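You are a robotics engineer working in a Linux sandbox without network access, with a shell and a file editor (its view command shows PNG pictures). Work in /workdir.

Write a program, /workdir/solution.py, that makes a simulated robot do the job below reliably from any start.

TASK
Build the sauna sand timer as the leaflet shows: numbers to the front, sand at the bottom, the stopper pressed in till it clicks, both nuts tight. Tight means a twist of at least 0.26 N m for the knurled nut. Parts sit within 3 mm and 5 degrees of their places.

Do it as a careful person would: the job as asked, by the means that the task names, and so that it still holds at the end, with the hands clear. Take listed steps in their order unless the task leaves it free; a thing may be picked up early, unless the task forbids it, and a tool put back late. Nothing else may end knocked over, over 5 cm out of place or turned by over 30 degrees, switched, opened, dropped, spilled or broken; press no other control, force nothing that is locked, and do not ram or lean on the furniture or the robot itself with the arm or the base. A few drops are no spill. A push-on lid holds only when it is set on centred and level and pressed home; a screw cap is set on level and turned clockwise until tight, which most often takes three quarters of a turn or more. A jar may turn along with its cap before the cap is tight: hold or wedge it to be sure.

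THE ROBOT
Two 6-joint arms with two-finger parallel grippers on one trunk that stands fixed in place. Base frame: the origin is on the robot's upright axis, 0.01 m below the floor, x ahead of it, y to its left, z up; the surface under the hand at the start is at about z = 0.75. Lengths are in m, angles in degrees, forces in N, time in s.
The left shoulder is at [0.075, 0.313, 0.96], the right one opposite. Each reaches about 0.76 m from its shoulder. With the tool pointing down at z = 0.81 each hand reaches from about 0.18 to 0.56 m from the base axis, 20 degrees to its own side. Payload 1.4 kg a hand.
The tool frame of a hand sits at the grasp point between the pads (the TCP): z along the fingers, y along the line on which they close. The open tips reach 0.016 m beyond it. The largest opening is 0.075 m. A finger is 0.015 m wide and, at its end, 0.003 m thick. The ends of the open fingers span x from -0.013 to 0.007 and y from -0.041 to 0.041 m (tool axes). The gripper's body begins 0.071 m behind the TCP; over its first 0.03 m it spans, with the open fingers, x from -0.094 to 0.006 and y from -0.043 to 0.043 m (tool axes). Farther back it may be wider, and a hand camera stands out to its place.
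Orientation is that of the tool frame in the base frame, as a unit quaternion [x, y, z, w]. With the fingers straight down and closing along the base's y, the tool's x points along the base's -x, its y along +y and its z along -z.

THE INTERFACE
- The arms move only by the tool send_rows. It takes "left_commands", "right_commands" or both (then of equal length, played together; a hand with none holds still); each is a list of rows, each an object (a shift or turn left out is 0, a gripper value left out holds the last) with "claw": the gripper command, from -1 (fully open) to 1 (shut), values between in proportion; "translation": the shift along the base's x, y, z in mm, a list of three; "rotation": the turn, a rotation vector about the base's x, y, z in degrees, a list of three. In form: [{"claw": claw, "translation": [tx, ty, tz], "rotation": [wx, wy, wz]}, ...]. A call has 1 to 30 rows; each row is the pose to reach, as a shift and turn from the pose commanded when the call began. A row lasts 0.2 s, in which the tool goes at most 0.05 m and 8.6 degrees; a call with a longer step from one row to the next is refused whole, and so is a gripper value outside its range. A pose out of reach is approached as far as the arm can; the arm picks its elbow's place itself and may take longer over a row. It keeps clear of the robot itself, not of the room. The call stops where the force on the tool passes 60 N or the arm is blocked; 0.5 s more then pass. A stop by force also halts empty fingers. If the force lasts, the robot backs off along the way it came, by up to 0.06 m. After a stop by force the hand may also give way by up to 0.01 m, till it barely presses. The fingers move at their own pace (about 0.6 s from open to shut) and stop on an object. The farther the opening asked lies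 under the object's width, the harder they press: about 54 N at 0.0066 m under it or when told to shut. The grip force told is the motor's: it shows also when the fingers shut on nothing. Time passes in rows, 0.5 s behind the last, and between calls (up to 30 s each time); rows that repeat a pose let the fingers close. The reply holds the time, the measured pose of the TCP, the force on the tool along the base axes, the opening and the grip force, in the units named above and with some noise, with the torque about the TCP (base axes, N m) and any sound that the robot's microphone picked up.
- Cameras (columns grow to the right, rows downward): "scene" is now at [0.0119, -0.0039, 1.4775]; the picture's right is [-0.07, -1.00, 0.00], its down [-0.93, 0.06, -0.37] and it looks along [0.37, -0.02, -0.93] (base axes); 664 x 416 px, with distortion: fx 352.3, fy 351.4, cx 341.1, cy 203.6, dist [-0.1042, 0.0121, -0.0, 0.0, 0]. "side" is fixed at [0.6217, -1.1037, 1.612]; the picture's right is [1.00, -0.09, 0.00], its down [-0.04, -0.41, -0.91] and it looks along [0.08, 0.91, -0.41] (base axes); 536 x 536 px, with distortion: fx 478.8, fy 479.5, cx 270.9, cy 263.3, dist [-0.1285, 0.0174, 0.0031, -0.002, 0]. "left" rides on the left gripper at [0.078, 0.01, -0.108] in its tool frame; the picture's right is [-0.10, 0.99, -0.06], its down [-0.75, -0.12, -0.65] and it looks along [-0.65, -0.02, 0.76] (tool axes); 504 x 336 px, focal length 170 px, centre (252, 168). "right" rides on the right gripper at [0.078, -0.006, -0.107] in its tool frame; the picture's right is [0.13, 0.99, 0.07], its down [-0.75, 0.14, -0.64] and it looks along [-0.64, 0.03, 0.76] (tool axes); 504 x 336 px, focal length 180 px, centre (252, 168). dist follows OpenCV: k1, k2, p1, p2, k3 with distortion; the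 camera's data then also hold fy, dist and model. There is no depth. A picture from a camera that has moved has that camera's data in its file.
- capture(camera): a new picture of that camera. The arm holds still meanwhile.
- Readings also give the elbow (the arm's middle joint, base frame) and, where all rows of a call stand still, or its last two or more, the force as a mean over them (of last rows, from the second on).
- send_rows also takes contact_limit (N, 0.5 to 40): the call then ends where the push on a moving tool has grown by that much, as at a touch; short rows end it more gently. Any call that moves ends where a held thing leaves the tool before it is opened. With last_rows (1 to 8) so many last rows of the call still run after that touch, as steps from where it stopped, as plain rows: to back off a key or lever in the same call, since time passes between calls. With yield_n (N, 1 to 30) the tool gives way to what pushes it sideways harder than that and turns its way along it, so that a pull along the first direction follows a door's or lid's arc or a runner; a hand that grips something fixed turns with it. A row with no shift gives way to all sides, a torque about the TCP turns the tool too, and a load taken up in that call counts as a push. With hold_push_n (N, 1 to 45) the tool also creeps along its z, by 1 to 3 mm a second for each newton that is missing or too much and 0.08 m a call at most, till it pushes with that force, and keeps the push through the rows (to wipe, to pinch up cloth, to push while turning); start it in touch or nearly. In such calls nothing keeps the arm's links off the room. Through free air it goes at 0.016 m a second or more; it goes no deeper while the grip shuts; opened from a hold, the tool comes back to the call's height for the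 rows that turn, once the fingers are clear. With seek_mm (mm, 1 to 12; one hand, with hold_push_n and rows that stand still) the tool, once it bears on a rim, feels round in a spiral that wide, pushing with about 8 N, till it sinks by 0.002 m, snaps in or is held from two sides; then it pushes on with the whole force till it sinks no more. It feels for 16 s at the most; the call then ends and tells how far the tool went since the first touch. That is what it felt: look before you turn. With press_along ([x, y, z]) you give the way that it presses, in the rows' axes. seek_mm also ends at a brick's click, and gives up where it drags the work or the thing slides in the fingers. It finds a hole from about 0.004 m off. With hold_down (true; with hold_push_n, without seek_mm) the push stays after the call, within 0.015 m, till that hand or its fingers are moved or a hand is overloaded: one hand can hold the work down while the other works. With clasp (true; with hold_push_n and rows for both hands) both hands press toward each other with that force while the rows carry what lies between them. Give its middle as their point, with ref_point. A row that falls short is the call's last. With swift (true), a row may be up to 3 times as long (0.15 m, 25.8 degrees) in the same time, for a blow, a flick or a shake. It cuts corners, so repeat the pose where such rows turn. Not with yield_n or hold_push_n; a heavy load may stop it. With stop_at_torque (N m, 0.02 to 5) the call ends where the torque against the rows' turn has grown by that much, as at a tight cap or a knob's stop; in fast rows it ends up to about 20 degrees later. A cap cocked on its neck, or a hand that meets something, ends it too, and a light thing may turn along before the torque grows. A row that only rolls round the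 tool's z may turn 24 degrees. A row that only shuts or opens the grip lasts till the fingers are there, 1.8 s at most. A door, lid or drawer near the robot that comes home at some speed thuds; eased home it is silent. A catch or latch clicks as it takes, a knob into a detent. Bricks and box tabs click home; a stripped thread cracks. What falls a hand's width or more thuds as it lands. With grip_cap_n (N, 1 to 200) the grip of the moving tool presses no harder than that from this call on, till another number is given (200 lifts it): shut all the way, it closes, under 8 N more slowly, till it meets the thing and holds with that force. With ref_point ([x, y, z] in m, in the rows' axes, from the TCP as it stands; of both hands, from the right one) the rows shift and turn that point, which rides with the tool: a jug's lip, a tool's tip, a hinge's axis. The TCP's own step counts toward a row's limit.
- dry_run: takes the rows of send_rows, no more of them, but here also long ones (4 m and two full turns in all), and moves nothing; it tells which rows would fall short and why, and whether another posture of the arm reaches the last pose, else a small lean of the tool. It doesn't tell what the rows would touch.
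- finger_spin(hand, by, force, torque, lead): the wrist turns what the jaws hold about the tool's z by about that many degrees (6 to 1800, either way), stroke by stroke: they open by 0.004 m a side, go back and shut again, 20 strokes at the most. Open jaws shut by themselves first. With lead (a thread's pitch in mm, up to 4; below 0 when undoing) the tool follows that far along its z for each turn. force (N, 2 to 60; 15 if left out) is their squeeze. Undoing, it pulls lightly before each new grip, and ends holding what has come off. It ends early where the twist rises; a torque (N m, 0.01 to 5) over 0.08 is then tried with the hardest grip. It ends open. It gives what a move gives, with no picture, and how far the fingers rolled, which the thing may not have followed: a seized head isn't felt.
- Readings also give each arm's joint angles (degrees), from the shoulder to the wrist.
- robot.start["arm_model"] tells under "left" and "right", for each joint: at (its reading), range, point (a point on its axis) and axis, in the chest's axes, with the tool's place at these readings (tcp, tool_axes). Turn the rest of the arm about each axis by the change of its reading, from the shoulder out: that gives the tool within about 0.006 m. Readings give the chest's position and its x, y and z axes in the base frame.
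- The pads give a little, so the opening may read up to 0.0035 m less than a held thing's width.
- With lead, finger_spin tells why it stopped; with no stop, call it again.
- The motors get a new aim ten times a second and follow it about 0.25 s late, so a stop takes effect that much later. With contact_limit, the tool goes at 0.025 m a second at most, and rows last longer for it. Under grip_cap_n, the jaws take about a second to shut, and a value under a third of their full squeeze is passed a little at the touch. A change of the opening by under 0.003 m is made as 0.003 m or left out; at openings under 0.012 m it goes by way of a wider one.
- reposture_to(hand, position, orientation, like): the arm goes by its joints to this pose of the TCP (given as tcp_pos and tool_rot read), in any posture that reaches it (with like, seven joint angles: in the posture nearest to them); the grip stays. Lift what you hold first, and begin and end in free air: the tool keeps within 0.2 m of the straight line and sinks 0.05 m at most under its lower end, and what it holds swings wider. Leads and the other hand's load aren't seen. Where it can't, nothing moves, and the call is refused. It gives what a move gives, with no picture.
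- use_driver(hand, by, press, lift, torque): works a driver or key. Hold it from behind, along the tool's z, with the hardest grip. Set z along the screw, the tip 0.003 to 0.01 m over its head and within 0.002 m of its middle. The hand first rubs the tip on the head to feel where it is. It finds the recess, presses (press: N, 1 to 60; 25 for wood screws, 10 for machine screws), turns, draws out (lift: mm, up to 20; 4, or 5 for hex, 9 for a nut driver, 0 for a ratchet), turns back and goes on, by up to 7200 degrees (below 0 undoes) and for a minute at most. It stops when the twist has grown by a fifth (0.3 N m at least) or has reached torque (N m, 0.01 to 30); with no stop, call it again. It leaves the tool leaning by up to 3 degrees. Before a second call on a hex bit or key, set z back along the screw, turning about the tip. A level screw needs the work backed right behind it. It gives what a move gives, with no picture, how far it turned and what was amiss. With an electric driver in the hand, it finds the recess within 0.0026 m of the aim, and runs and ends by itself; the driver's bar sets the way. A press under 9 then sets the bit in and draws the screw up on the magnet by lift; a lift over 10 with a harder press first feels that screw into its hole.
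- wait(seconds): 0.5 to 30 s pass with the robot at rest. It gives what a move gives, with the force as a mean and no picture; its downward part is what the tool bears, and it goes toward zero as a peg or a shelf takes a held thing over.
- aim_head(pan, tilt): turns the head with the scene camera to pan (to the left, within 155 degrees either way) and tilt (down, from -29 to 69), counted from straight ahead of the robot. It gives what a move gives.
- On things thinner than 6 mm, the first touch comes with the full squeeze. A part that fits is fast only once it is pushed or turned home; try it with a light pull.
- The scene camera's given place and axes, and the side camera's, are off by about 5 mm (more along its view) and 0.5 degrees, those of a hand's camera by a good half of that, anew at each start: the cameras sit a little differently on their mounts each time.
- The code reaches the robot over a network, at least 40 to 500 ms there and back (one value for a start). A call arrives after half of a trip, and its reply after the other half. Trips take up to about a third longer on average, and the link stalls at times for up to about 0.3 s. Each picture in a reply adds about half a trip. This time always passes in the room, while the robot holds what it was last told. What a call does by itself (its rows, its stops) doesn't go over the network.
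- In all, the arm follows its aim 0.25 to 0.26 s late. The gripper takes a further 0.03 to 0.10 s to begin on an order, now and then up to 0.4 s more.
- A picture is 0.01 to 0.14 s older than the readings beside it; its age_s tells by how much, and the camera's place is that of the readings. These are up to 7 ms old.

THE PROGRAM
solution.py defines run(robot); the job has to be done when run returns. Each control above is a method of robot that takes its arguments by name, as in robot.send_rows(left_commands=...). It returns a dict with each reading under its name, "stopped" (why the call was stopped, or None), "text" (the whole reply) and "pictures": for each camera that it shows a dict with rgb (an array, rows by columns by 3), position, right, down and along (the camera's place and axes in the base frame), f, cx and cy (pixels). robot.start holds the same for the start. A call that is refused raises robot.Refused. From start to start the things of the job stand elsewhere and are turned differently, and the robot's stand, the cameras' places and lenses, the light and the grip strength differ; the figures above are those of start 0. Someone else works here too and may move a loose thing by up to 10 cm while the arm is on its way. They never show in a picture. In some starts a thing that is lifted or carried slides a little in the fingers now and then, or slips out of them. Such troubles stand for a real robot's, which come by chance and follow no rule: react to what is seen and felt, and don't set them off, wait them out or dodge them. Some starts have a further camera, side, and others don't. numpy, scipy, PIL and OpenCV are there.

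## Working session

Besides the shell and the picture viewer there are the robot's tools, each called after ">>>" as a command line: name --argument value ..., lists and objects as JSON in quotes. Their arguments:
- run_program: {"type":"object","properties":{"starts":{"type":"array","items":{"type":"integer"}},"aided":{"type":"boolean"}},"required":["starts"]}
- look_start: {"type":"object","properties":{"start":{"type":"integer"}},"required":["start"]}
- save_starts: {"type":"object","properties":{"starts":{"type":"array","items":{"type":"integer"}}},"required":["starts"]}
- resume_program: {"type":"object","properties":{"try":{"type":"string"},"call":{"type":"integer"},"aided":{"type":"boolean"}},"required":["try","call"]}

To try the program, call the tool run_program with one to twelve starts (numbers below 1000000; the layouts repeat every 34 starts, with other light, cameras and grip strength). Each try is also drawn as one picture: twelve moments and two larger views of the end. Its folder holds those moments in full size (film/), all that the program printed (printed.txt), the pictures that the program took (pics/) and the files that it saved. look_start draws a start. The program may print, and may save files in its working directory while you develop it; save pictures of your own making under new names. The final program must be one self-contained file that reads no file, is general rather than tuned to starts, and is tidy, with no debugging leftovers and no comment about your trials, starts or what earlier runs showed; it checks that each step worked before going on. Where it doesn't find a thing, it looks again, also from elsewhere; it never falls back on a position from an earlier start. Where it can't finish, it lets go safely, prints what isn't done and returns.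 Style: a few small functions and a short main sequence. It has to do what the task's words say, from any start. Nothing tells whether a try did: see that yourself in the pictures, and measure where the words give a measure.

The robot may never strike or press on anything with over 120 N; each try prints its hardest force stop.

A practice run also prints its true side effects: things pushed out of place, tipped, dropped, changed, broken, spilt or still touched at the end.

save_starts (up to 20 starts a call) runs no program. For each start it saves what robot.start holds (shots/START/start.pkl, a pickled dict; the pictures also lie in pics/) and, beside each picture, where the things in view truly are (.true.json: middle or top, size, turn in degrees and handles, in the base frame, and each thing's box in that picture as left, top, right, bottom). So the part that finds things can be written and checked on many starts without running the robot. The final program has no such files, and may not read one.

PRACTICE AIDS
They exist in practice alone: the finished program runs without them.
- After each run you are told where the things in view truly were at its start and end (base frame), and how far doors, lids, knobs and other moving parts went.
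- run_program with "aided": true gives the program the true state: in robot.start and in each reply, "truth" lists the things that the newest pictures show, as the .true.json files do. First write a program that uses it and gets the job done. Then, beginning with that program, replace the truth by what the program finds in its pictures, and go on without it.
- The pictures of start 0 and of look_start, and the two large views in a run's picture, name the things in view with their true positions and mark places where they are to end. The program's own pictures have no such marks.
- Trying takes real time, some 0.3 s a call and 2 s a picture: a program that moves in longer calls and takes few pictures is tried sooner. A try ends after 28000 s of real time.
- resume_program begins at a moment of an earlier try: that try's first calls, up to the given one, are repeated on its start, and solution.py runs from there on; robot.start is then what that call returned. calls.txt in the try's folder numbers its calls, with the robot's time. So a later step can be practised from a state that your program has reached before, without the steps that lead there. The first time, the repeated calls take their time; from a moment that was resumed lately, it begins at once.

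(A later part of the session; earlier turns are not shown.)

```bash
cd /workdir; cat src/55_find.py src/60_room.py src/65_rig.py
```

```text
# ---------------------------------------------------------------- finding things in pictures

# Red over green, blue over green and brightness, as logarithms and against the mat: mean and spread.
COLOURS = {
    "scale": ((0.28, -0.3, 0.1), (0.16, 0.33, 0.6)),
    "glass": ((0.62, -0.3, -0.2), (0.18, 0.3, 0.5)),
    "spindle": ((0.35, -0.5, 0.1), (0.12, 0.3, 0.5)),
    "crossbar": ((0.45, -0.27, -0.3), (0.15, 0.2, 0.5)),
    "stopper": ((0.13, 0.02, -0.95), (0.1, 0.12, 0.45)),
    "washer": ((0.11, 0.0, 0.5), (0.07, 0.1, 0.45)),
    "nut": ((0.3, -0.85, 0.0), (0.12, 0.3, 0.5)),
}
# How well the outline of a part matches at the least where it really is.
CLEAR = {"scale": 0.4, "glass": 0.22, "spindle": 0.4, "crossbar": 0.45, "stopper": 0.55, "washer": 0.45,
         "nut": 0.45, "base": 0.45}


def kind(name):
    return name.split()[0]


def grid(half_x, half_y, step):
    x, y = (np.arange(-(half // step), half // step + 1) * step for half in (half_x, half_y))
    return np.stack(np.meshgrid(x, y, [0.0]), -1).reshape(-1, 3)


def shown(model, picture, name, points):
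    """The pixels of those points, given in a thing's frame, that the picture shows."""
    camera, points = model.camera_frame(picture)[0], carry(model.where(name), points)
    seen = carry(inverse(camera), points)
    uv = picture.project(seen)
    return uv[picture.shows(uv) & (seen[:, 2] > 0) & ~model.hidden(camera[:3, 3], points)]


def edge_lengths(model, pictures, name):
    """How much of a thing's outline the pictures bear out, and how much of it should show."""
    found = expected = 0
    for o in model.outlines(pictures, [name]):
        shares = 1 / np.exp(-0.5 * ((o.uv[:, None] - o.uv) ** 2).sum(2) / 1.5 ** 2).sum(1)
        found, expected = found + shares @ o.picture.match(o.uv, o.normals), expected + shares.sum()
    return found, expected


def sighting(model, pictures, name):
    """How well a thing's edges show where it is thought to be; NaN if it is out of sight."""
    found, expected = edge_lengths(model, pictures, name)
    return found / expected if expected > 4 else np.nan


def is_seen(model, pictures, name):
    return sighting(model, pictures, name) > CLEAR[kind(name)]


def find_mat(model, picture):
    """A camera's first fit, which may start far off: by the mat's colour, then by its edges."""
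    rough, step = model.copy(), 0
    for blurs in ((14, 8, 4, 2), (6, 4, 2, 1.5), (4, 3, 2, 1.5)):
        step = step + rough.search([picture], ["mat"], Picture.mat_edge, blurs)
        rough.shift(model.values, step)
        rough.spread = rough.spread / 5
    names = [name for name in KIT if name in model.values]
    model.fit([picture], names, step=step + rough.search([picture], names))


def align(model, picture, unsure=()):
    """Fits the model to all that the picture shows, but for things that are no longer there."""
    names = [name for name in KIT if name in model.values and name not in unsure]
    names += [name for name, (hand, _) in FINGERS.items() if hand == picture.camera]
    step, trial = model.search([picture], names), model.copy()
    trial.shift(model.values, step)
    there = [o.name for o in trial.outlines([picture], names) if picture.match(o.uv, o.normals, 1.0).mean() > 0.15]
    if there:
        model.fit([picture], there, step=step)
    mat = shown(model, picture, "board", grid(0.32, 0.135, 0.015))
    if len(mat) > 50:
        model.mat_tint[picture.camera] = np.median(sample(picture.tint, mat), 0)


def refit(model, pictures, name, doubts):
    """A copy of the model with a thing that may have shifted by so much fitted anew."""
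    trial = model.copy()
    trial.unsettle(name, doubts)
    trial.fit(pictures, [name], step=trial.search(pictures, [name]))
    return trial


def likeness(model, picture, name):
    """Per pixel, from 0 to 1, how like the part's colour it is, where no other thing accounts for that."""
    mean, spread = np.array(COLOURS[kind(name)], np.float32)
    like = np.exp(-0.5 * (((picture.tint - model.mat_tint[picture.camera] - mean) / spread) ** 2).sum(2))
    unexplained, camera = np.ones_like(like), inverse(model.camera_frame(picture)[0])
    for other in set(KIT) & set(model.values) - {name, "board"}:
        T = camera @ model.where(other)
        for corners, _ in KIT[other].solids:
            seen = carry(T, corners * model.size)
            if seen[:, 2].min() > 0.03:
                cv2.fillConvexPoly(unexplained, cv2.convexHull(picture.project(seen).round().astype(np.int32)), 0.3)
    return like * unexplained


def resting_doubt(name):
    """How far a part that stands on the board may be from a first guess."""
    return doubt(*{"scale": (3, 1, 2, 5), "glass": (3, 1, 0.5, 0), "crossbar": (3, 2, 3, 5),
                   "washer": (3, 0.5, 0.5, 0)}.get(kind(name), (3, 0.1, 0.1, 0)))


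def resting_poses(name, fallen=False):
    """The ways in which a part can rest on the mat."""
    shape = KIT[name]
    yaws = [turn(2, a * DEG) for a in range(-88, 272, 8)]
    if not fallen:
        return yaws[:23] if name in ("scale", "crossbar") else [np.eye(4)]
    lying = pose((0, shape.middle[2], shape.points[:, 1].max())) @ turn(0, np.pi / 2)
    return [pose(2 * shape.middle) @ turn(0, np.pi)] + [yaw @ lying for yaw in yaws]


def candidates(model, picture, name, rests, near, within):
    """The poses on the board near a point that suit the part's colour and outline, the best first."""
    shape, size, like = KIT[name], model.size, likeness(model, picture, name)
    board = inverse(model.camera_frame(picture)[0]) @ model.where("board")
    filling = shape.filling[np.random.default_rng(0).permutation(len(shape.filling))[:20]] * size
    tiles, shifts, found = grid(within + 0.016, within + 0.016, 0.032), grid(0.0165, 0.0165, 0.002), []
    for tile in tiles[np.linalg.norm(tiles, axis=1) < within + 0.022] + near:
        uv = picture.project(carry(board, tile + shifts + UP * carry(rests[0], filling)[:, 2].mean()))
        if (sample(like, uv) * picture.shows(uv) > 0.3).sum() < 10:
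            continue
        for rest in rests:
            T, moves = board @ pose(tile) @ rest, (shifts @ board[:3, :3].T)[:, None]
            colour = sample(like, picture.project(carry(T, filling) + moves)).mean(1)
            kept = np.flatnonzero(colour > 0.2)
            outline = model.outline(picture, name, T, most=60) if len(kept) else None
            if outline and len(outline.uv) > 8:
                uv = picture.project(carry(T, outline.points * size) + moves[kept])
                scores = (picture.match(uv, outline.normals, 0.7) * picture.shows(uv)).mean(1) + colour[kept] / 2
                best = kept[scores.argmax()]
                found.append((scores.max(), colour[best], pose(tile + shifts[best]) @ rest))
    return [(colour, T) for _, colour, T in sorted(found, key=lambda f: -f[0])]


def locate(model, picture, name, near, within, fallen=False):
    """Looks for a part within some distance of a point of the board. Says if it was found."""
    trials = []
    for colour, T in candidates(model, picture, name, resting_poses(name, fallen), near, within)[:6]:
        trial = model.copy()
        trial.put(name, T, np.zeros(6), "board")
        trial.unsettle(name, doubt(3, 1, 1, 5) if fallen else resting_doubt(name))
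        trial.fit([picture], [name], (1.4, 1.0, 0.7))
        if is_seen(trial, [picture], name):
            trials.append((sighting(trial, [picture], name) + colour / 2, trial))
    if trials:
        model.adopt(max(trials, key=lambda t: t[0])[1])
    return bool(trials)


# ---------------------------------------------------------------- reach and room

ARM_RADIUS = 0.05
HANDS_APART = 0.03
OFF_CHEST = 0.35
SAG = 0.006
PLAYS = (0.016, 0.008, 0.024)


def ease(model, hand, T):
    """From 0 at the edge of the arm's reach to 1 well inside it; below 0 out of reach."""
    joints, spare = model.joints_for(hand, T)
    slack = np.minimum(joints - JOINT_LOW, JOINT_HIGH - joints) - np.array([4, 4, 4, 4, 15, 4]) * DEG
    return min(1.0, (spare - 0.006) / 0.04, slack.min() / (12 * DEG))


def hand_pieces(opening):
    return [(PALM, np.eye(4)), (CAMERA, np.eye(4))] + [(FINGER[s], pose((0, s * opening / 2, 0))) for s in (1, -1)]


def bones(model, hand, T):
    """Points along the middle of the forearm and wrist."""
    elbow, forearm_end, wrist = arm_frames(hand, model.joints_for(hand, T)[0])[1][2:5]
    return np.vstack([np.linspace(elbow, forearm_end, 9), np.linspace(forearm_end, wrist, 4)])


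def route(model, hand, T, height, back=0.0):
    """A way through the joints to a pose, that rises to a height, draws back and eases round its corners."""
    def drawn_back(at, distance):
        return pose(distance * unit((arm_root(hand) - carry(at, -WRIST_TO_TCP)) * (1, 1, 0))) @ at

    def joints(at):
        lacking = max(0.0, 0.006 - model.joints_for(hand, at)[1])
        return model.joints_for(hand, drawn_back(at, 1.5 * lacking))[0].clip(JOINT_LOW + 3 * DEG, JOINT_HIGH - 3 * DEG)

    def raised(at):
        rise = max(0, height - at[2, 3])
        return pose((np.clip(OFF_CHEST - at[0, 3], 0, rise / 2), 0, rise)) @ at

    start, path = model.where(hand), []
    up, over = raised(start), raised(T)
    stops = [start, up, drawn_back(up, back), drawn_back(over, back), over, T]
    for leg, (A, B) in enumerate(zip(stops, stops[1:])):
        a, b = joints(A), joints(B)
        length = max(np.linalg.norm((B - A)[:3, 3]) / 0.03, np.abs(b - a).max() / (7 * DEG))
        shares = (1 - np.cos(np.linspace(0, np.pi, int(length + 2 * min(1, length) + 1.99))[1:])) / 2
        path += [a + share * (b - a) if leg == 2 else joints(between(A, B, share)) for share in shares]
    return path or [joints(T)]


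class Room:
    """All that a hand could run into, as points."""

    def __init__(self, model, hand, ignore=()):
        self.model, self.hand, self.floor = model, hand, model.where("board")[2, 3] - 1 * MM
        names = [n for n in KIT if n in model.values and n not in ignore and model.parents[n] != hand]
        clouds = [carry(model.where(n), KIT[n].cloud * model.size) for n in names]
        self.points = np.vstack([*clouds, carry(model.where("board"), LEAFLET.cloud), CHEST.cloud])
        self.padding, self.tree = np.zeros(len(self.points)), KDTree(self.points)
        if OTHER[hand] not in ignore:
            self.add_hand(model.where(OTHER[hand]), model.opening[OTHER[hand]])

    def add_hand(self, T, opening):
        skin = bones(self.model, OTHER[self.hand], T)[:, None] + np.vstack([np.eye(3), -np.eye(3)]) * ARM_RADIUS
        self.points = np.vstack([self.points, *skin, *(carry(T @ at, s.cloud) for s, at in hand_pieces(opening))])
        self.padding = np.append(self.padding, np.full(len(self.points) - len(self.padding), HANDS_APART))
        self.tree = KDTree(self.points)

    def gap(self, T, opening, load=None):
        """The room round the hand at this pose, up to 30 mm. A load is a part's name and its pose in the hand."""
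        points = carry(inverse(T), self.points)
        distances, nearest = self.tree.query(bones(self.model, self.hand, T), distance_upper_bound=0.12)
        gap = min(0.03, (distances - self.padding.take(nearest, mode="clip")).min() - ARM_RADIUS)
        for shape, at in hand_pieces(opening):
            spare = 0.0 if shape in FINGER.values() else 0.006
            local = points - at[:3, 3]
            near = beyond(shape.bounds, local) - self.padding < gap + spare
            gap = min(gap, carry(T @ at, shape.corners)[:, 2].min() - self.floor - spare,
                      (shape.gaps(local[near]) - self.padding[near]).min(initial=1) - spare)
        if load:
            local = carry(inverse(load[1]), points) / self.model.size
            gap = min(gap, beyond(KIT[load[0]].bounds, local).min(),
                      carry(T @ load[1], KIT[load[0]].cloud)[:, 2].min() - self.floor)
        return gap

    def best_opening(self, T, width):
        """The most room that fingers can have which are open round some width, and their opening for it."""
        best = (-1.0, width)
        for opening in np.minimum(np.add(PLAYS, width), FULL_OPENING):
            best = max(best, (self.gap(T, opening), opening))
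            if not -0.01 < best[0] < 0.007:
                break
        return best

    def way_to(self, T, load=None):
        """The shortest way to a pose that keeps well clear of everything, or else clearest; None if there is none."""
        model, hand = self.model, self.hand

        def gap(at):
            return self.gap(lifted(at, -SAG), model.opening[hand], load)

        def crowding(path, limit):
            total = 0.0
            for joints in np.linspace([model.joints[hand]] + path[:-1], path, 3, endpoint=False).reshape(-1, 6)[::-1]:
                at = model.hand_at(hand, joints)
                free = gap(at)
                wanted = min(0.022, *(least + 0.3 * np.linalg.norm(at[:3, 3] - end) for end, least in ends))
                total += max(0.0, wanted - free)
                if total >= limit or free < min(0.006, *(least for _, least in ends)):
                    return np.inf
            return total

        if self.gap(T, model.opening[hand], load) < -0.003:
            return None
        ends, best = [(end[:3, 3], gap(end) - 0.003) for end in (model.where(hand), T)], (np.inf, None)
        for back, height in itertools.product((0, 0.08), self.floor + np.arange(0.05, 0.4, 0.04)):
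            path = route(model, hand, T, height, back)
            best = min(best, (crowding(path, best[0]), path), key=score_of)
            if best[0] < 0.003:
                break
        return best[1]


# ---------------------------------------------------------------- moving and looking

EMPTY = 0.0015
STIFFNESS = np.array([80, 78, 80, 14, 10, 10])
FRICTION = np.array([0.22, 0.7, 0.62, 0.7, 0.45, 0.4]) * DEG
SWERVE = np.array([-0.7, -0.3, 0, 0, -1.5, -1.5]) * DEG
# Row by row: the share of a hop's height and of its swerve that is left.
HOP = ((1, 1), (1, 1), (1, 0.55), (0.95, 0.22), (0.7, 0.05), (0.47, 0), (0.3, 0), (0.16, 0), (0.06, 0), (0, 0), (0, 0))
HOP_HEIGHT = 0.012
PARKED = {hand: tool_pose((0.3, 0.53 * SIDE[hand], 1.0), 30 * SIDE[hand] * DEG, 70 * DEG) for hand in HANDS}


def line(A, B, step):
    """Poses from A to B, without A, a step or four degrees apart."""
    length = max(np.linalg.norm((B - A)[:3, 3]) / step, np.linalg.norm(turn_between(A, B)) / (4 * DEG))
    return [between(A, B, share) for share in np.linspace(0, 1, int(length) + 2)[1:]]


class Rig:
    """The robot together with the model. All poses are true ones, not the readings."""

    def __init__(self, robot):
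        self.robot, self.model, self.told = robot, Model(), {}
        self.parked, self.trim = set(), dict.fromkeys(HANDS, 0)
        self.grasp = self.taken_from = None
        self.heard_click = self.after_mishap = False
        self.take_in(robot.start)
        self.aim = dict(self.told)

    def take_in(self, reply):
        self.reply = reply
        self.heard_click |= bool(re.search("heard:.*(snap|click)", reply["text"]))
        for hand in HANDS:
            axes = Rotation.from_quat(reply[hand + "_tool_rot"]).as_matrix()
            self.told[hand] = pose(reply[hand + "_tcp_pos"], axes)
            self.model.read(hand, self.told[hand], reply[hand + "_gripper_width"])

    def force(self, hand):
        return np.array(self.reply[hand + "_ft_force"])

    def twist(self, hand, name):
        """The torque with which a part resists being turned clockwise."""
        lever = (self.model.where(hand) - self.model.where(name))[:3, 3]
        return self.reply[hand + "_ft_torque"][2] + np.cross(lever, self.force(hand))[2]

    def leaning(self, hand, point):
        """How far each joint has to be told to go on for the hand to press straight down on a point with 1 N."""
        joints = self.model.joints[hand] + self.model.joint_errors(hand)
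        (_, points, axes), root = arm_frames(hand, joints), self.model.root_error(hand)
        return -np.cross(axes @ root[:3, :3].T, point - carry(root, points))[:, 2] / STIFFNESS

    def load(self, hand):
        """The part in a hand and its pose there, if any."""
        return next(((n, self.model.values[n]) for n in KIT if self.model.parents.get(n) == hand), None)

    def picture(self, camera):
        picture = Picture(camera, self.robot.capture(camera=camera)["pictures"][camera])
        if camera in HANDS and camera + " lens" not in self.model.values:
            self.model.put(camera + " lens", inverse(self.told[camera]) @ picture.told_pose,
                           doubt(2.5, 3.5, 0.35, 0.35), camera)
        return picture

    def look(self, *cameras, unsure=()):
        self.take_in(self.robot.wait(seconds=0.5))
        pictures = [self.picture(camera) for camera in cameras]
        for picture in pictures:
            align(self.model, picture, unsure)
        return pictures

    def send(self, hand, aims, claw=None, **options):
        """Sends poses as rows, with more rows between those that lie too far apart."""
        poses = []
        for A, B in zip([self.aim[hand]] + aims, aims):
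            count = int(max(np.linalg.norm((B - A)[:3, 3]) / 0.048, np.linalg.norm(turn_between(A, B)) / (8.2 * DEG)))
            poses += [between(A, B, share) for share in np.linspace(0, 1, count + 2)[1:]]
        poses = [pose(T[:3, 3].round(4), T[:3, :3]) for T in poses]
        for first in range(0, len(poses), 20):
            chunk, start = poses[first:first + 20], self.aim[hand]
            rows = [{"translation": ((T - start)[:3, 3] / MM).tolist(),
                     "rotation": (turn_between(start, T) / DEG).tolist(),
                     **({} if claw is None else {"claw": claw})} for T in chunk]
            try:
                self.take_in(self.robot.send_rows(**{hand + "_commands": rows}, **options))
            except self.robot.Refused as refusal:
                raise Trouble(f"a move was refused: {refusal}") from refusal
            self.aim[hand] = chunk[-1]
            if self.reply["stopped"] or "out of reach" in self.reply["text"]:
                self.aim[hand] = self.told[hand]
                raise Trouble(self.reply["stopped"] or f"the {hand} hand fell short")

    def drive(self, hand, path, **options):
        self.parked.discard(hand)
        self.send(hand, [arm_frames(hand, joints)[0] for joints in path], **options)

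    def follow(self, hand, poses, **options):
        path, spares = zip(*(self.model.joints_for(hand, T) for T in poses))
        if min(spares) < 0.002 or np.any((path < JOINT_LOW + 1.5 * DEG) | (path > JOINT_HIGH - 1.5 * DEG)):
            raise Trouble(f"the {hand} hand can't reach there")
        self.drive(hand, path, **options)

    def command(self, hand):
        """Where the hand would be if it had no friction and touched nothing."""
        return self.model.hand_at(hand, joint_angles(hand, self.aim[hand])[0])

    def lag(self, hand):
        return (self.model.where(hand) - self.command(hand))[2, 3]

    def slide(self, hand, T, step=0.01):
        self.follow(hand, line(self.command(hand), T, step))

    def turned(self, hand, at, angle):
        """The command that turns the hand clockwise about the upright through a pose."""
        centre = pose(at[:3, 3] + (self.command(hand) - self.model.where(hand))[:3, 3])
        return centre @ turn(2, -angle) @ inverse(centre) @ self.command(hand)

    def nudge(self, hand, shift):
        start, shares = self.command(hand), np.linspace(0, 1, 2 + int(np.sqrt(np.linalg.norm(shift) / (0.7 * MM))))
        self.follow(hand, [pose(shift * np.sin(share * np.pi / 2)) @ start for share in shares[1:]])

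    def hop(self, hand, T):
        """Comes down on a pose with each joint from a set side, so that friction stops it by a known amount short."""
        model = self.model
        model.backlash[hand] = np.sign(SWERVE) * BACKLASH
        low, high = (model.joints_for(hand, lifted(T, height))[0] for height in (0, HOP_HEIGHT))
        friction = np.sign(high - low + SWERVE) * FRICTION
        end = low - friction + self.trim[hand]
        path = [end + height * (high - low) + swerve * (SWERVE + 2.3 * friction) for height, swerve in HOP]
        if model.where(hand)[2, 3] < T[2, 3] + HOP_HEIGHT / 2:
            path.insert(0, model.joints[hand] + (high - low) / 2 + friction)
        self.follow(hand, [model.hand_at(hand, joints) for joints in path])
        model.backlash[hand] = np.sign(SWERVE) * BACKLASH

    def settle(self, hand, tip, goal, within):
        """Brings a frame that rides with the hand to a pose in free air, and learns how far off the joints stop."""
        model, T = self.model, goal @ inverse(tip)
        for _ in range(6):
            self.hop(hand, T)
            gain = 0.6 if np.any(self.trim[hand]) else 0.9
            self.trim[hand] = self.trim[hand] + gain * (model.joints_for(hand, T)[0] - model.joints[hand])
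            miss = (model.where(hand) @ tip - goal)[:3, 3]
            say('   settle', miss / MM, turn_between(T, model.where(hand)) / DEG, self.trim[hand] / DEG)
            if np.all(np.abs(miss) < within):
                return
            if np.abs(self.trim[hand]).max() > 3 * DEG:
                break
        raise Trouble(f"the {hand} hand is held back")

    def travel(self, hand, T):
        path = Room(self.model, hand).way_to(T, self.load(hand))
        if not path:
            raise Trouble(f"the {hand} hand has no clear way")
        self.trim[hand] = 0
        self.drive(hand, path)

    def park(self, hand):
        if hand not in self.parked:
            self.travel(hand, PARKED[hand])
            self.parked.add(hand)

    def open(self, hand, opening):
        if abs(opening - self.model.opening[hand]) > 3 * MM:
            self.send(hand, [self.aim[hand]], claw=max(-1.0, 1 - 2 * opening / FULL_OPENING))

    def shut(self, hand, squeeze):
        self.send(hand, [self.aim[hand]], claw=1.0, grip_cap_n=squeeze)
```

```bash
cd /workdir; cat src/70_survey.py src/75_plan.py
```

```text
# ---------------------------------------------------------------- the first look round

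# Where on the board the kit keeps each part (mm), and how far from there to look first.
HOMES = {
    "glass": ((*GLASS_HOLDER, 2), 10), "scale": ((*SCALE_HOLDER, 1), 45), "crossbar": ((245, 97, 8), 45),
    "washer 1": ((*WASHER_PEGS[0], 8), 10), "washer 2": ((*WASHER_PEGS[1], 8), 10),
    "spindle 1": ((*SPINDLE_PEGS[1], 0), 45), "spindle 2": ((*SPINDLE_PEGS[0], 0), 45),
    "stopper": ((140, -40, 0), 80), "nut 1": ((260, -85, 0), 110), "nut 2": ((260, -85, 0), 110),
}


def find_board(rig):
    """Finds the board and the base with the head camera, and leaves the head turned to them."""
    for pan, tilt in ((5, 55), (25, 50), (-20, 50), (5, 40)):
        rig.take_in(rig.robot.aim_head(pan=pan, tilt=tilt))
        model, picture = rig.model.copy(), rig.picture("scene")
        ahead = turn(2, pan * DEG) @ pose((0.47, 0, 0.752)) @ turn(2, -np.pi / 2)
        model.put("board", ahead, doubt(80, 8, 0, 10))
        model.put("base", pose(np.array((*JIG, 0)) * MM * model.size), doubt(1.5, 0, 0, 0.5), "board")
        find_mat(model, picture)
        if is_seen(model, [picture], "base"):
            align(model, picture)
            rig.model.adopt(model)
            return picture
    raise Trouble("the kit is nowhere to be seen")


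def calibrate(rig, hand):
    """Learns how a hand and its camera really sit, from a few views of the board."""
    model = rig.model
    for index, (x, y, z, yaw, pitch) in enumerate(((200, -60, 230, 25, 70), (130, -30, 190, 55, 50),
                                                   (240, 0, 180, -5, 60))):
        view = tool_pose(np.array((-x * SIDE[hand], y, z)) * MM, (90 - yaw * SIDE[hand]) * DEG, pitch * DEG)
        rig.travel(hand, model.where("board") @ view)
        picture = rig.picture(hand)
        if index == 0:
            fingers = [name for name in FINGERS if name.startswith(hand)]
            model.fit([picture], fingers, step=model.search([picture], fingers))
            find_mat(model, picture)
        align(model, picture)


def survey(rig):
    for hand in HANDS:
        rig.drive(hand, route(rig.model, hand, PARKED[hand], PARKED[hand][2, 3]))
        rig.parked.add(hand)
    picture = find_board(rig)
    for name, (home, within) in HOMES.items():
        near = np.array(home) * MM * rig.model.size
        if not locate(rig.model, picture, name, near, within * MM):
            rig.model.put(name, pose(near), doubt(2, 0.5, 0.5, 2), "board")
    for hand in ("right", "left"):
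        calibrate(rig, hand)


# ---------------------------------------------------------------- choosing grips and views

# place: the part's foot in the base's frame (mm); rim: the height at which it meets its hole or rod;
# slack: how far above its place it is let go; squeeze: N.
Part = namedtuple("Part", "place rim slack squeeze")
PARTS = {
    "scale": Part((*SLOT, 8), BASE_TOP, 0, 35),
    "glass": Part((*SEAT, 8), BASE_TOP, 0, 20),
    "spindle 1": Part((*RODS[1], 20), ROD_TOP, 1, 25),
    "spindle 2": Part((*RODS[0], 20), ROD_TOP, 1, 25),
    "crossbar": Part((*SEAT, 120), ROD_TOP, 0.5, 40),
    "stopper": Part((*SEAT, 127), 134, 2, 25),
    "washer 1": Part((*RODS[0], 134), ROD_TOP, 5.5, 20),
    "washer 2": Part((*RODS[1], 134), ROD_TOP, 5.5, 20),
    "nut 1": Part((*RODS[0], 138.3), ROD_TOP, 8, 25),
    "nut 2": Part((*RODS[1], 138.3), ROD_TOP, 8, 25),
}

# How a part can be pinched: where (mm ahead, aside and up, as the hand comes), its width there,
# and how the hand may be pitched, and is turned and canted (degrees). The middle pitch is the best.
Hold = namedtuple("Hold", "point width pitches yaw cant", defaults=(0, 0))
ANY, STEEP = range(10, 91, 8), range(42, 91, 6)
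HOLDS = {
    "scale": [Hold((0, 0, 97), 50, ANY, yaw) for yaw in (90, 270)]
             + [Hold((-8, 0, 90), 5, ANY, yaw) for yaw in (0, 180)]
             + [Hold((-7.5, 0, 75), 50, ANY, yaw) for yaw in (90, 270)],
    "glass": [Hold((0, 0, z), 26, ANY) for z in (100, 108, 88)],
    "spindle": [Hold((0, 0, z), 21, ANY) for z in (84, 50)],
    "crossbar": [Hold((x, 0, 11.3), 44, STEEP) for x in (0, -25, 25)]
                + [Hold((x, -1.2 * side, 10.8), 46, STEEP, 0, 18 * side) for x in (0, -50) for side in (1, -1)]
                + [Hold((-2, -17.8 * side, 8.3), 16, (82, 90, 98), 0, 38 * side) for side in (1, -1)],
    "stopper": [Hold((0, 0, 18.5), 34, STEEP)],
    "washer": [Hold((0, 0, z), 24, STEEP) for z in (7, 10)],
    "nut": [Hold((0, 0, 12), 26, STEEP)],
}
FIRST_TURN = 45 * DEG
NUT_OPENING = 0.046
STAND_OFF = 0.025

# A hand's pose in the part's frame, and how well it does, from 0 to 1.
Grip = namedtuple("Grip", "score hand width pose")


def place_of(model, name, height=0.0):
    return model.where("base") @ pose(np.array(PARTS[name].place) * MM * model.size + height * UP)


def rim_height(model, name):
    """How far above its place the part meets its hole or rod."""
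    return (PARTS[name].rim - PARTS[name].place[2]) * MM * model.size


def way_in(model, name):
    """Where the part is let go, and where it is held for a first look before it goes in."""
    offset = (0, -0.015, 0.03) if PARTS[name].rim == BASE_TOP else (0, 0, 0.02)
    return [place_of(model, name, PARTS[name].slack * MM) @ turn(2, -FIRST_TURN * (kind(name) == "nut")),
            place_of(model, name, rim_height(model, name)) @ pose(offset)]


def way_down(at):
    return [at, lifted(at, 0.05)]


def spins_of(name):
    """The turns about its foot that leave a part as good as before."""
    return [turn(2, yaw * DEG) for yaw in range(0, 360, {"scale": 360, "crossbar": 180}.get(name, 15))]


def easiest(room, grips, way, width):
    """The score of the grip that best reaches both ends of a way, and that grip."""
    model, hand, (low, high) = room.model, room.hand, way

    def comfort(grip):
        first = ease(model, hand, low @ grip)
        if first < 0:
            return first
        lean = abs(model.joints_for(hand, low @ grip)[0][4] - np.pi / 2)
        return min(first, ease(model, hand, high @ grip)) * (1 - 0.1 * lean)

    best = (0.0, None)
    for bound, grip in sorted(((comfort(grip), grip) for grip in grips), key=score_of, reverse=True):
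        if bound <= best[0]:
            break
        if room.best_opening(low @ grip, width)[0] > 0.3 * MM:
            gap = min(room.best_opening(lifted(low, height) @ grip, width)[0] for height in (0.007, 0.02))
            best = max(best, (bound * min(1, gap / 0.007), grip), key=score_of)
    return best


def grips_at(model, name, way):
    """For either hand and each hold, the best grip on the part if it stood at the low end of a way."""
    model, grips = model.copy(), []
    model.put(name, way[0], np.zeros(6))
    for room in (Room(model, hand, ignore=HANDS) for hand in HANDS):
        for order, hold in enumerate(HOLDS[kind(name)]):
            point, width = np.array(hold.point) * MM * model.size, hold.width * MM * model.size
            for pitch in hold.pitches:
                T = turn(2, hold.yaw * DEG) @ pose(point) @ turn(0, hold.cant * DEG) @ turn(1, (90 + pitch) * DEG)
                score, T = easiest(room, [spin @ T @ inverse(PINCH) for spin in spins_of(name)], way, width)
                liking = 1 - 0.03 * order - 0.3 * abs(pitch - np.mean(hold.pitches)) / np.ptp(hold.pitches)
                grips.append(Grip(score * liking, room.hand, width, T))
    return grips


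def best_of_both(taking, leaving):
    """The grip that does best both for taking a part and for leaving it."""
    scores = np.minimum([grip.score for grip in taking], [grip.score for grip in leaving])
    return taking[scores.argmax()]._replace(score=scores.max())


def resting_spots(model, name):
    """Free spots where the part can be left for a while. The scale topples unless it leans on a spindle."""
    if name == "scale":
        posts = [post for post in ("spindle 1", "spindle 2") if model.where(post)[2, 2] > 0.99]
        spots = [(post, model.where(post) @ turn(2, yaw * DEG) @ pose((0, 0.027 * side * model.size, 0.3 * MM))
                  @ turn(0, 6 * side * DEG)) for post in posts for yaw in range(0, 360, 30) for side in (1, -1)]
    else:
        spots = [(None, model.where("board") @ pose((x, y, 0)) @ turn(2, yaw * DEG))
                 for x, y in zip(np.linspace(-0.15, 0.15, 7), itertools.cycle((-0.06, -0.09)))
                 for yaw in range(0, 360 // len(spins_of(name)), 30)]
    rooms = {post: Room(model, "left", ignore=(*HANDS, name, post)) for post in dict(spots)}
    return [at for post, at in spots if rooms[post].tree.query(carry(at, KIT[name].cloud))[0].min() > 0.008]


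def stopovers(model, name):
    """For each resting spot: how well the part gets on from there, its pose and its grips there."""
    spots = [(at, grips_at(model, name, way_down(at))) for at in resting_spots(model, name)]
    last = grips_at(model, name, way_in(model, name))
    onward = [(best_of_both(grips, last).score, at, grips) for at, grips in spots]
    return [(max(score, *(0.3 * min(s, best_of_both(grips, g).score) for s, _, g in onward)), at, grips)
            for score, at, grips in onward]


def choose_grip(model, name):
    """A grip that takes the part to its place, or else to a spot where it can be gripped anew."""
    first = grips_at(model, name, way_down(model.where(name)))
    options = [best_of_both(first, grips_at(model, name, way_in(model, name)))]
    if options[0].score < 0.25:
        for onward, _, grips in stopovers(model, name):
            grip = best_of_both(first, grips)
            options.append(grip._replace(score=0.35 * min(grip.score, onward)))
    grip = max(options, key=score_of)
    if grip.score <= 0:
        raise Trouble(f"no hand can take the {name} to its place")
    say('grip', name, grip.hand, grip.score, options[0].score, grip.width / MM, np.arcsin(-grip.pose[2, 2]) / DEG)
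    return grip


def best_spin(model, name, way):
    """How well the held part can be left at the low end of a way, and how it is best turned for that."""
    hand, held = model.parents[name], model.values[name]
    score, grip = easiest(Room(model, hand, ignore=HANDS), [spin @ inverse(held) for spin in spins_of(name)],
                          [lifted(way[0], 0.002), way[1]], model.opening[hand])
    return score, grip @ held if score else None


def choose_stopover(model, name):
    options = [(0.0, None)]
    for onward, at, _ in stopovers(model, name):
        score, spin = best_spin(model, name, way_down(at))
        if score:
            options.append((min(score, onward) + 0.05 * (score + onward), at @ spin))
    score, at = max(options, key=score_of)
    if not score:
        raise Trouble(f"there is no spot to stand the {name} on")
    return at


def steepest_pose(model, point):
    """The hand whose shut fingers can point down on a point most steeply, and its pose."""
    rooms, spot = [Room(model, hand, ignore=HANDS) for hand in HANDS], pose(point)
    for pitch in range(74, 10, -4):
        poses = [tool_pose((0, 0, 0), yaw * DEG, pitch * DEG) @ inverse(FINGERTIP) for yaw in range(-90, 91, 5)]
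        score, T, hand = max(((*easiest(room, poses, [lifted(spot, 0.004), lifted(spot, 0.02)], 0), room.hand)
                              for room in rooms), key=score_of)
        if score > 0.5:
            return hand, spot @ T
    raise Trouble("no hand reaches there")


def prodding_pose(model, way):
    """A hand, and the pose from the scale's place in which its shut fingers touch the back (1) or the front (-1)."""
    place, options = place_of(model, "scale"), []
    for hand, side in SIDE.items():
        room = Room(model, hand, ignore=(*HANDS, "scale"))
        for height, yaw, pitch in itertools.product((55, 75, 90), range(18, 103, 6), (0, 15, 30, 45)):
            T = tool_pose(np.array((-19 * side, 0, height)) * MM * model.size, (90 - yaw * side) * DEG, pitch * DEG)
            T = T @ turn(2, -side * np.pi / 2 if way > 0 else 0) @ pose((0, 0, -0.014))
            x, y, z = carry(T, np.vstack([finger.cloud for finger in FINGER.values()])).T / model.size
            T = pose((0, way * (2.5 * MM - min(way * y[(np.abs(x) < 0.026) & (z < 0.106)])) * model.size, 0)) @ T
            touch, ready = place @ T, place @ pose((0, way * STAND_OFF, 0)) @ T
            score = min(ease(model, hand, touch), ease(model, hand, ready))
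            if score > 0:
                options.append((min(score, 0.2 + room.gap(touch, 0) / 0.008, room.gap(ready, 0) / 0.015), hand, T))
    score, hand, T = max(options, key=score_of, default=(0, None, None))
    if score <= 0:
        raise Trouble("no finger reaches the scale")
    say('prod', score, hand, T[:3, 2], T[:3, 3] / MM)
    return hand, T


def view_pose(model, hand, targets, along, works=()):
    """A pose from which the hand's camera sees the targets along a line, clear of the other hand's work."""
    room, model, worker = Room(model, hand), model.copy(), OTHER[hand]
    for T in works:
        room.add_hand(T, model.opening[worker] + max(PLAYS))
        model.joints[worker] = model.joints_for(worker, T)[0]
    focus, lens, views = np.mean(targets, 0), model.values[hand + " lens"][:3, 3], []
    for yaw, slope, distance, aside, above in itertools.product(
            np.arange(-100, 101, 15) * DEG, (12 * DEG, 32 * DEG), (0.14, 0.17, 0.21, 0.27, 0.35),
            (-33 * DEG, 0, 33 * DEG), (5 * DEG, 22 * DEG)):
        eye = focus - distance * tool_pose(focus, yaw, slope)[:3, 2]
        T = tool_pose(eye, yaw + aside, slope + 40 * DEG - above) @ pose(-lens)
        views.append((abs(unit(along[:2]) @ (np.cos(yaw), np.sin(yaw))) / distance, eye, T))
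    best = (0.0, None)
    for bound, eye, T in sorted(views, key=score_of, reverse=True):
        if bound <= best[0]:
            break
        if ease(model, hand, T) > 0.2 and room.gap(T, model.opening[hand]) > 0.025:
            model.joints[hand] = model.joints_for(hand, T)[0]
            score = bound * np.mean(~model.hidden(eye, targets, ignore=KIT)) ** 2
            if score > best[0] and room.way_to(T):
                best = (score, T)
    return best


def longest_stroke(model, name):
    """The hand that can turn a nut farthest in one go, and its poses from the nut's foot, clockwise."""
    place, strokes = pose(place_of(model, name)[:3, 3]), []
    for hand, pitch in itertools.product(HANDS, range(82, 10, -8)):
        room = Room(model, hand, ignore=(*HANDS, name))
        poses = [tool_pose(UP * 0.0115, yaw * DEG, pitch * DEG) @ inverse(PINCH) for yaw in range(180, -181, -8)]
        for free, run in itertools.groupby(poses, key=lambda T: ease(model, hand, lifted(place, 0.02) @ T) > 0.3
                                           and room.gap(place @ T, NUT_OPENING) > 0.003):
            run = list(run)
            strokes.append((free * (len(run) - 1) * np.sqrt(pitch), hand, run))
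    score, hand, stroke = max(strokes, key=score_of)
    if not score:
        raise Trouble(f"no hand can turn {name}")
    return hand, stroke
```

```bash
cd /workdir; cat src/80_steps.py src/85_finish.py
```

```text
# ---------------------------------------------------------------- taking parts

SLIP = np.array([4 * MM, 0.5 * MM, 4 * MM, 3 * DEG, 8 * DEG, 2 * DEG])
GRASP_DOUBT = np.array([1 * MM, 0.7 * MM, 1 * MM, 0.7 * DEG, 1.0 * DEG, 0.7 * DEG])
DIP = 3 * MM
PULL = 3.7
NUDGED = doubt(0.5, 0, 0, 0.4)
SETTLING = doubt(1, 5, 2, 1)


def follow_shift(model, pictures, name, doubts):
    """Follows a part that shows clearly better a little off where it is thought to be. Says if it did."""
    trial = refit(model, pictures, name, doubts)
    before, after = (edge_lengths(m, pictures, name)[0] for m in (model, trial))
    say('sight', name, sighting(model, pictures, name), sighting(trial, pictures, name), before, after)
    shifted = after > 1.15 * before + 1 and is_seen(trial, pictures, name)
    if shifted:
        say('SHIFTED', name, (trial.values[name] - model.values[name])[:3, 3] / MM, turn_between(model.values[name], trial.values[name]) / DEG)
        model.adopt(trial)
    return shifted


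def confirm(rig, pictures, name, doubts):
    """Says if the part is about where it is thought to be."""
    follow_shift(rig.model, pictures, name, doubts)
    return is_seen(rig.model, pictures, name)


def on_mat(model, name):
    """The point of the board under a part."""
    return model.where(name, "board")[:3, 3] * (1, 1, 0)


def take_stock(rig):
    """Looks over the mat with the hands out of the way, and follows loose parts that were moved."""
    model = rig.model
    for hand in HANDS:
        rig.park(hand)
    pictures = rig.look("scene")
    for name in PARTS:
        if model.parents[name] == "board" and sighting(model, pictures, name) < 0.6 * CLEAR[kind(name)]:
            say('missing', name, sighting(model, pictures, name))
            locate(model, pictures[0], name, on_mat(model, name), 0.12)


def search_for(rig, name):
    """Looks for a part with the hands' cameras: where it was last, and then all over the mat."""
    model = rig.model
    for near in (on_mat(model, name), *grid(0.25, 0, 0.25)):
        hand, T = steepest_pose(model, carry(model.where("board"), near * (1, 0.5, 0) + (0, -0.05, 0.19)))
        rig.park(OTHER[hand])
        rig.travel(hand, T)
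        pictures = rig.look(hand, unsure=[name])
        if confirm(rig, pictures, name, doubt(5, 0.5, 0.5, 3)) or any(
                locate(model, pictures[0], name, near, 0.18, fallen) for fallen in (False, True)):
            return
    raise Trouble(f"the {name} is nowhere to be seen")


def print_on_scale(model, picture):
    """Which face of the scale the picture shows (1 for the front), and how clearly it bears print."""
    T = inverse(model.camera_frame(picture)[0]) @ model.where("scale")
    side = -np.sign(inverse(T)[1, 3])
    face = (grid(21, 28, 1)[:, [0, 2, 1]] + (0, -2.5 * side, 52)).reshape(57, 43, 3) * MM * model.size
    shade = sample(picture.tint[..., 2], picture.project(carry(T, face)))
    return side, np.percentile(cv2.morphologyEx(shade, cv2.MORPH_BLACKHAT, np.ones((11, 1))), 90)


def come_close(rig, name, along):
    """Brings a hand's camera to where it sees a part along a line. Gives that hand."""
    model = rig.model
    targets = carry(model.where(name), KIT[name].corners * model.size)
    score, T, hand = max(((*view_pose(model, hand, targets, along), hand) for hand in HANDS), key=score_of)
    if not score:
        raise Trouble(f"no camera gets close to the {name}")
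    rig.travel(hand, T)
    return hand


def read_scale(rig):
    """Looks at a face of the scale from close by, to tell its front from its back."""
    model = rig.model
    pictures = rig.look(come_close(rig, "scale", model.where("scale")[:3, 1] + (0.01, 0, 0)))
    if not confirm(rig, pictures, "scale", doubt(5, 0.5, 2, 8)):
        raise Trouble("the scale is no longer there")
    side, marks = print_on_scale(model, pictures[0])
    say('marks', side, marks)
    if (marks > 0.05) != (side > 0):
        model.turn_round("scale")


def look_in_hand(rig, name, cameras):
    """Sees how the held part lies in the fingers. Pictures of it much alike must not add up, so each look starts afresh."""
    model, hand = rig.model, rig.model.parents[name]
    pictures = rig.look(*cameras, unsure=[name])
    if model.opening[hand] < EMPTY:
        raise Trouble(f"the {name} has slipped out")
    step = np.zeros(len(model.spread))
    step[model.slots[name]] = to_step(inverse(rig.grasp) @ model.values[name])
    model.put(name, rig.grasp, np.zeros(6), hand)
    model.unsettle(name, GRASP_DOUBT)
    model.fit(pictures, [name], step=step)
    say('held', (model.values[name] - rig.grasp)[:3, 3] / MM, turn_between(rig.grasp, model.values[name]) / DEG, 'at', (inverse(place_of(model, name)) @ model.where(name))[:3, 3] / MM)
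    if follow_shift(model, pictures, name, SLIP):
        rig.grasp = model.values[name]


def clear_above(model, hand, T):
    """The lowest pose above T at which even shut fingers would be well clear of everything."""
    room, poses = Room(model, hand, ignore=HANDS), [lifted(T, height) for height in np.arange(0.02, 0.125, 0.005)]
    tips = np.vstack([finger.cloud for finger in FINGER.values()])
    return next((at for at in poses if room.tree.query(carry(at, tips))[0].min() > 0.018), poses[-1])


def take(rig, name):
    model, grip = rig.model, choose_grip(rig.model, name)
    hand = grip.hand

    def goal(height):
        return lifted(model.where(name) @ grip.pose, height)

    def open_for(height):
        rig.open(hand, Room(model, hand).best_opening(goal(height), grip.width)[1])

    rig.park(OTHER[hand])
    open_for(0.008)
    rig.travel(hand, clear_above(model, hand, goal(0)))
    for height in (0.008, 0):
        if not confirm(rig, rig.look(hand), name, doubt(5, 0.5, 0.5, 3)):
            raise Trouble(f"the {name} is no longer there")
        open_for(height)
        rig.settle(hand, PINCH, goal(height) @ PINCH, 1.3 * MM + height / 2)
    rig.shut(hand, PARTS[name].squeeze)
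    say('width', grip.width / MM, model.opening[hand] / MM, rig.reply[hand + '_finger_force'])
    if model.opening[hand] < EMPTY or abs(model.opening[hand] + 1 * MM - grip.width) > 4 * MM:
        raise Trouble(f"the fingers missed the {name}")
    rig.taken_from = model.where(name)
    model.hang(name, hand)
    rig.grasp = model.values[name]
    rig.slide(hand, lifted(model.where(hand), 0.04), 0.005)
    look_in_hand(rig, name, [hand])


# ---------------------------------------------------------------- putting parts down

def watch(rig, name, poses):
    """Brings the free hand's camera beside the held part's poses, if it can. Gives the cameras to look with."""
    model, hand = rig.model, rig.model.parents[name]
    works = [at @ inverse(model.values[name]) for at in poses]
    targets = carry(poses[-1], np.vstack([circle(12, z, sides=6) for z in (-8, 2, 8)]) * MM)
    along = np.cross(UP, (poses[-1] - works[-1] @ model.values[hand + " lens"])[:3, 3])
    score, T = view_pose(model, OTHER[hand], targets, along, works)
    say('view', score)
    if score:
        with contextlib.suppress(Trouble):
            rig.travel(OTHER[hand], T)
            return [hand, OTHER[hand]]
    rig.park(OTHER[hand])
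    return [hand]


def lower(rig, name, goal):
    """Lowers the held part to a pose, in steps that grow. Says if it got there, or met something on the way."""
    model, hand, held_back, stride = rig.model, rig.model.parents[name], 0, 4 * MM
    while held_back < 3 * MM:
        miss = (goal - model.where(name))[:3, 3]
        say('   lower', miss / MM, rig.lag(hand) / MM, rig.force(hand))
        if miss[2] > -1.2 * MM:
            return True
        drop = min(stride, max(2 * MM, -miss[2]))
        rig.nudge(hand, np.append(0.5 * miss[:2] * (drop > 10 * MM), -drop))
        sunk = (goal - model.where(name))[2, 3] - miss[2]
        held_back, stride = (0, min(3 * stride, 0.036)) if sunk > 0.6 * drop else (held_back + drop - sunk, 2 * MM)
    say('STUCK', (model.where(name) - goal)[:3, 3] / MM, rig.force(hand))
    return (model.where(name) - goal)[2, 3] < 2 * MM


def start_thread(rig, name):
    """Turns the held nut a little on its rod. Says if it then holds against a light pull."""
    model, hand = rig.model, rig.model.parents[name]
    turns = (rig.turned(hand, model.where(name), angle) for angle in np.linspace(0, FIRST_TURN, 11)[1:])
    rig.follow(hand, [rig.command(hand), *itertools.takewhile(lambda T: ease(model, hand, T) > 0, turns)])
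    rest, limit = rig.command(hand), model.where(name)[2, 3] + 0.004
    say('turned', (inverse(place_of(model, name)) @ model.where(name))[:3, 3] / MM, rig.force(hand))
    for rise in (0.009, 0.003, 0.003, 0.003, 0.003):
        rig.nudge(hand, rise * UP)
        say('pull', (model.where(name)[2, 3] - limit) / MM + 4, rig.force(hand))
        if rig.force(hand)[2] < -PULL:
            break
        if model.where(name)[2, 3] > limit:
            return False
    rig.slide(hand, lifted(rest, 0.003), 0.003)
    return True


def goes_in(rig, name, spin, offset):
    """Brings the held part down once, a little off its place. Says if it went all the way in."""
    model, hand, rim = rig.model, rig.model.parents[name], rim_height(rig.model, name)
    dip = 1.5 * MM if kind(name) == "nut" else DIP
    aim = pose(offset) @ place_of(model, name, rim - dip) @ spin
    rig.hop(hand, aim @ inverse(model.values[name]))
    say('tap', offset / MM, (model.where(name) - aim)[:3, 3] / MM + offset / MM, turn_between(aim, model.where(name)) / DEG, rig.force(hand))
    if kind(name) == "nut":
        return start_thread(rig, name)
    return ((model.where(name) - aim)[2, 3] < 0.65 * DIP
            and lower(rig, name, place_of(model, name, PARTS[name].slack * MM) @ spin))


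def feel_in(rig, name, spin, cameras):
    """Looks at the held part just above its place, and tries spots ever farther round it till it goes in."""
    model, hand, rim = rig.model, rig.model.parents[name], rim_height(rig.model, name)
    angles = itertools.count(0, 137.5 * DEG)

    def look_at(height):
        rig.settle(hand, model.values[name], place_of(model, name, rim + height) @ spin, height / 2)
        look_in_hand(rig, name, cameras)

    look_at(0.01)
    for spread, height in np.array([(0.55, 4.5), (0.55, 8), (0.7, 6), (0.85, 10), (1.0, 5)]) * MM:
        look_at(height)
        for count in range(6):
            if goes_in(rig, name, spin, spread * np.sqrt(count) * turn(2, next(angles))[:3, 0]):
                return
        model.loosen("base", NUDGED)
    raise Trouble(f"the {name} doesn't go in")


def let_go(rig, name):
    model, hand = rig.model, rig.model.parents[name]
    model.hang(name, "board")
    room, width = Room(model, hand), model.opening[hand]
    rig.open(hand, room.best_opening(model.where(hand), width)[1])
    rig.slide(hand, lifted(clear_above(model, hand, model.where(hand)), SAG), 0.006)


def set_down(rig, name, at):
    """Leaves the held part on the mat."""
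    model, hand = rig.model, rig.model.parents[name]
    spot = inverse(model.where("board")) @ at
    say('spot', spot[:3, 3] / MM, heading(spot) / DEG, spot[:3, 2])
    rig.park(OTHER[hand])
    rig.travel(hand, lifted(at, 0.03) @ inverse(model.values[name]))
    for height in (0.01, 0):
        look_in_hand(rig, name, [hand])
        rig.settle(hand, model.values[name], lifted(model.where("board") @ spot, height), 2 * MM + height / 4)
    let_go(rig, name)
    model.put(name, spot, resting_doubt(name), "board")
    if not confirm(rig, rig.look(hand), name, doubt(4, 0.2, 0.2, 4)):
        raise Trouble(f"the {name} did not stay standing")
    say('rests', model.values[name][:3, 3] / MM, model.values[name][:2, 2] / DEG)


def insert(rig, name, spin):
    """Puts the held part in its place, lets go, and sees that it stays there."""
    model, hand, rim = rig.model, rig.model.parents[name], rim_height(rig.model, name)
    rig.park(OTHER[hand])
    rig.travel(hand, way_in(model, name)[1] @ spin @ inverse(model.values[name]))
    cameras = watch(rig, name, [way_in(model, name)[0] @ spin, place_of(model, name, rim) @ spin])
    feel_in(rig, name, spin, cameras)
    let_go(rig, name)
    place = inverse(model.where("base")) @ place_of(model, name, rim if kind(name) == "nut" else 0) @ spin
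    model.put(name, place, doubt(0.5, 1.5, 0.7, 0.3), "base")
    model.loosen("base", NUDGED)
    seen = (confirm(rig, rig.look(*cameras), name, SETTLING)
            or confirm(rig, rig.look(come_close(rig, name, model.where("base")[:3, 1])), name, SETTLING))
    say('placed', seen, model.values[name][:3, 3] / MM / model.size, model.values[name][:2, 2] / DEG, 'base', model.values['base'][:3, 3] / MM)
    if not seen or np.linalg.norm((model.values[name] - place)[:3, 3]) > 0.007:
        model.hang(name, "board")
        raise Trouble(f"the {name} is not in its place")


def mount(rig, name):
    """Puts a part in its place, by way of the mat if one grip won't do."""
    model = rig.model
    for _ in range(4):
        if model.parents[name] not in HANDS:
            take_stock(rig)
            if rig.after_mishap:
                search_for(rig, name)
            if name == "scale":
                read_scale(rig)
            take(rig, name)
        score, spin = best_spin(model, name, way_in(model, name))
        say('spin', score)
        if score > 0.05:
            return insert(rig, name, spin)
        set_down(rig, name, choose_stopover(model, name))
    raise Trouble(f"no grip brings the {name} to its place")


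# ---------------------------------------------------------------- pressing and screwing

TIGHT = 0.5


def make_finger(rig, hand):
    """Shuts a hand where there is nothing for it to catch hold of."""
    for each in HANDS:
        rig.park(each)
    rig.shut(hand, 20)


def press(rig, name):
    """Presses straight down on a part, harder and harder, till it clicks."""
    model = rig.model

    def top():
        return carry(model.where(name), 2 * KIT[name].middle * model.size)

    hand, T = steepest_pose(model, top())
    make_finger(rig, hand)
    rig.travel(hand, lifted(T, 0.02))
    if not confirm(rig, rig.look(hand), name, doubt(0.5, 1, 0.5, 0)):
        raise Trouble(f"the {name} is not in its place")
    rig.settle(hand, FINGERTIP, pose(top() + 0.003 * UP, T[:3, :3]), 1.5 * MM)
    joints, leaning = joint_angles(hand, rig.aim[hand])[0], rig.leaning(hand, top())
    for force in range(4, 57, 4):
        rig.drive(hand, [joints + leaning * f for f in (force - 3, force - 2, force - 1, force, force)])
        drift = (model.where(hand) @ FINGERTIP)[:3, 3] - top()
        say(' press', force, rig.force(hand), drift / MM)
        if rig.heard_click or np.linalg.norm(drift[:2]) > 0.008:
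            break
    rig.drive(hand, [joints + leaning * f for f in range(force + 2, -1, -3)])
    rig.slide(hand, lifted(T, 0.025), 0.005)
    model.loosen(name, doubt(0.3, 1.5, 0.5, 0))
    model.loosen("base", NUDGED)
    if not rig.heard_click:
        raise Trouble(f"the {name} did not click")


def wind_up(rig, hand, name, friction):
    """Turns the gripped nut on in small steps for as long as it resists. Says if the twist got high enough."""
    rig.shut(hand, 200)
    for count in range(16):
        T = rig.turned(hand, rig.model.where(name), 3 * DEG)
        if ease(rig.model, hand, T) < 0:
            break
        rig.follow(hand, [T] * 4)
        twist = rig.twist(hand, name) - friction
        say(' wind', twist, rig.force(hand))
        if twist > TIGHT:
            return True
        if count >= 2 and twist < 0.07:
            break
    return False


def tighten(rig, name):
    """Runs a nut down its rod stroke by stroke, and turns it tight."""
    model, (hand, stroke) = rig.model, longest_stroke(rig.model, name)
    frictions, limit = [0.06], 0.22
    say('stroke', hand, len(stroke) * 8, np.arcsin(-stroke[0][2, 2]) / DEG)

    def foot(height=0.0):
        return pose(model.where(name)[:3, 3] + height * UP)

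    rig.park(OTHER[hand])
    rig.open(hand, NUT_OPENING)
    rig.travel(hand, foot(0.025) @ stroke[0])
    for count in range(12 * 45 // len(stroke)):
        if count % 3 == 0:
            seen = confirm(rig, rig.look(hand), name, doubt(0.5, 2, 0.5, 0))
            say(' nut', seen, model.values[name][:3, 3] / MM / model.size)
        rig.settle(hand, PINCH, foot() @ stroke[0] @ PINCH, np.array([1.3, 1.3, 2.5]) * MM)
        rig.shut(hand, 35)
        offset, tight = pose((inverse(foot() @ stroke[0]) @ model.where(hand))[:3, 3] * (1, 0, 1)), False
        try:
            rig.follow(hand, [foot() @ T @ offset for T in stroke], stop_at_torque=limit)
            frictions.append(rig.twist(hand, name))
            say(' turned', frictions[-1], rig.force(hand), (model.where(hand) - foot() @ stroke[-1] @ offset)[:3, 3] / MM)
        except Trouble:
            tight, limit = wind_up(rig, hand, name, np.median(frictions)), min(0.36, limit + 0.05)
            say('wound', count, tight, rig.twist(hand, name), np.median(frictions), model.values[name][2, 3] / MM / model.size)
            rig.follow(hand, [model.where(hand)])
        rig.open(hand, NUT_OPENING)
        if tight:
            rig.slide(hand, lifted(model.where(hand), 0.035), 0.006)
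            return
        reached = np.argmin([np.linalg.norm(turn_between(T, model.where(hand))) for T in stroke])
        rig.follow(hand, [foot(0.007) @ T for T in stroke[reached::-1]])
        model.loosen(name, doubt(0, 0.7, 0, 0))
        model.loosen("base", NUDGED)
    raise Trouble(f"{name} did not get tight")
```

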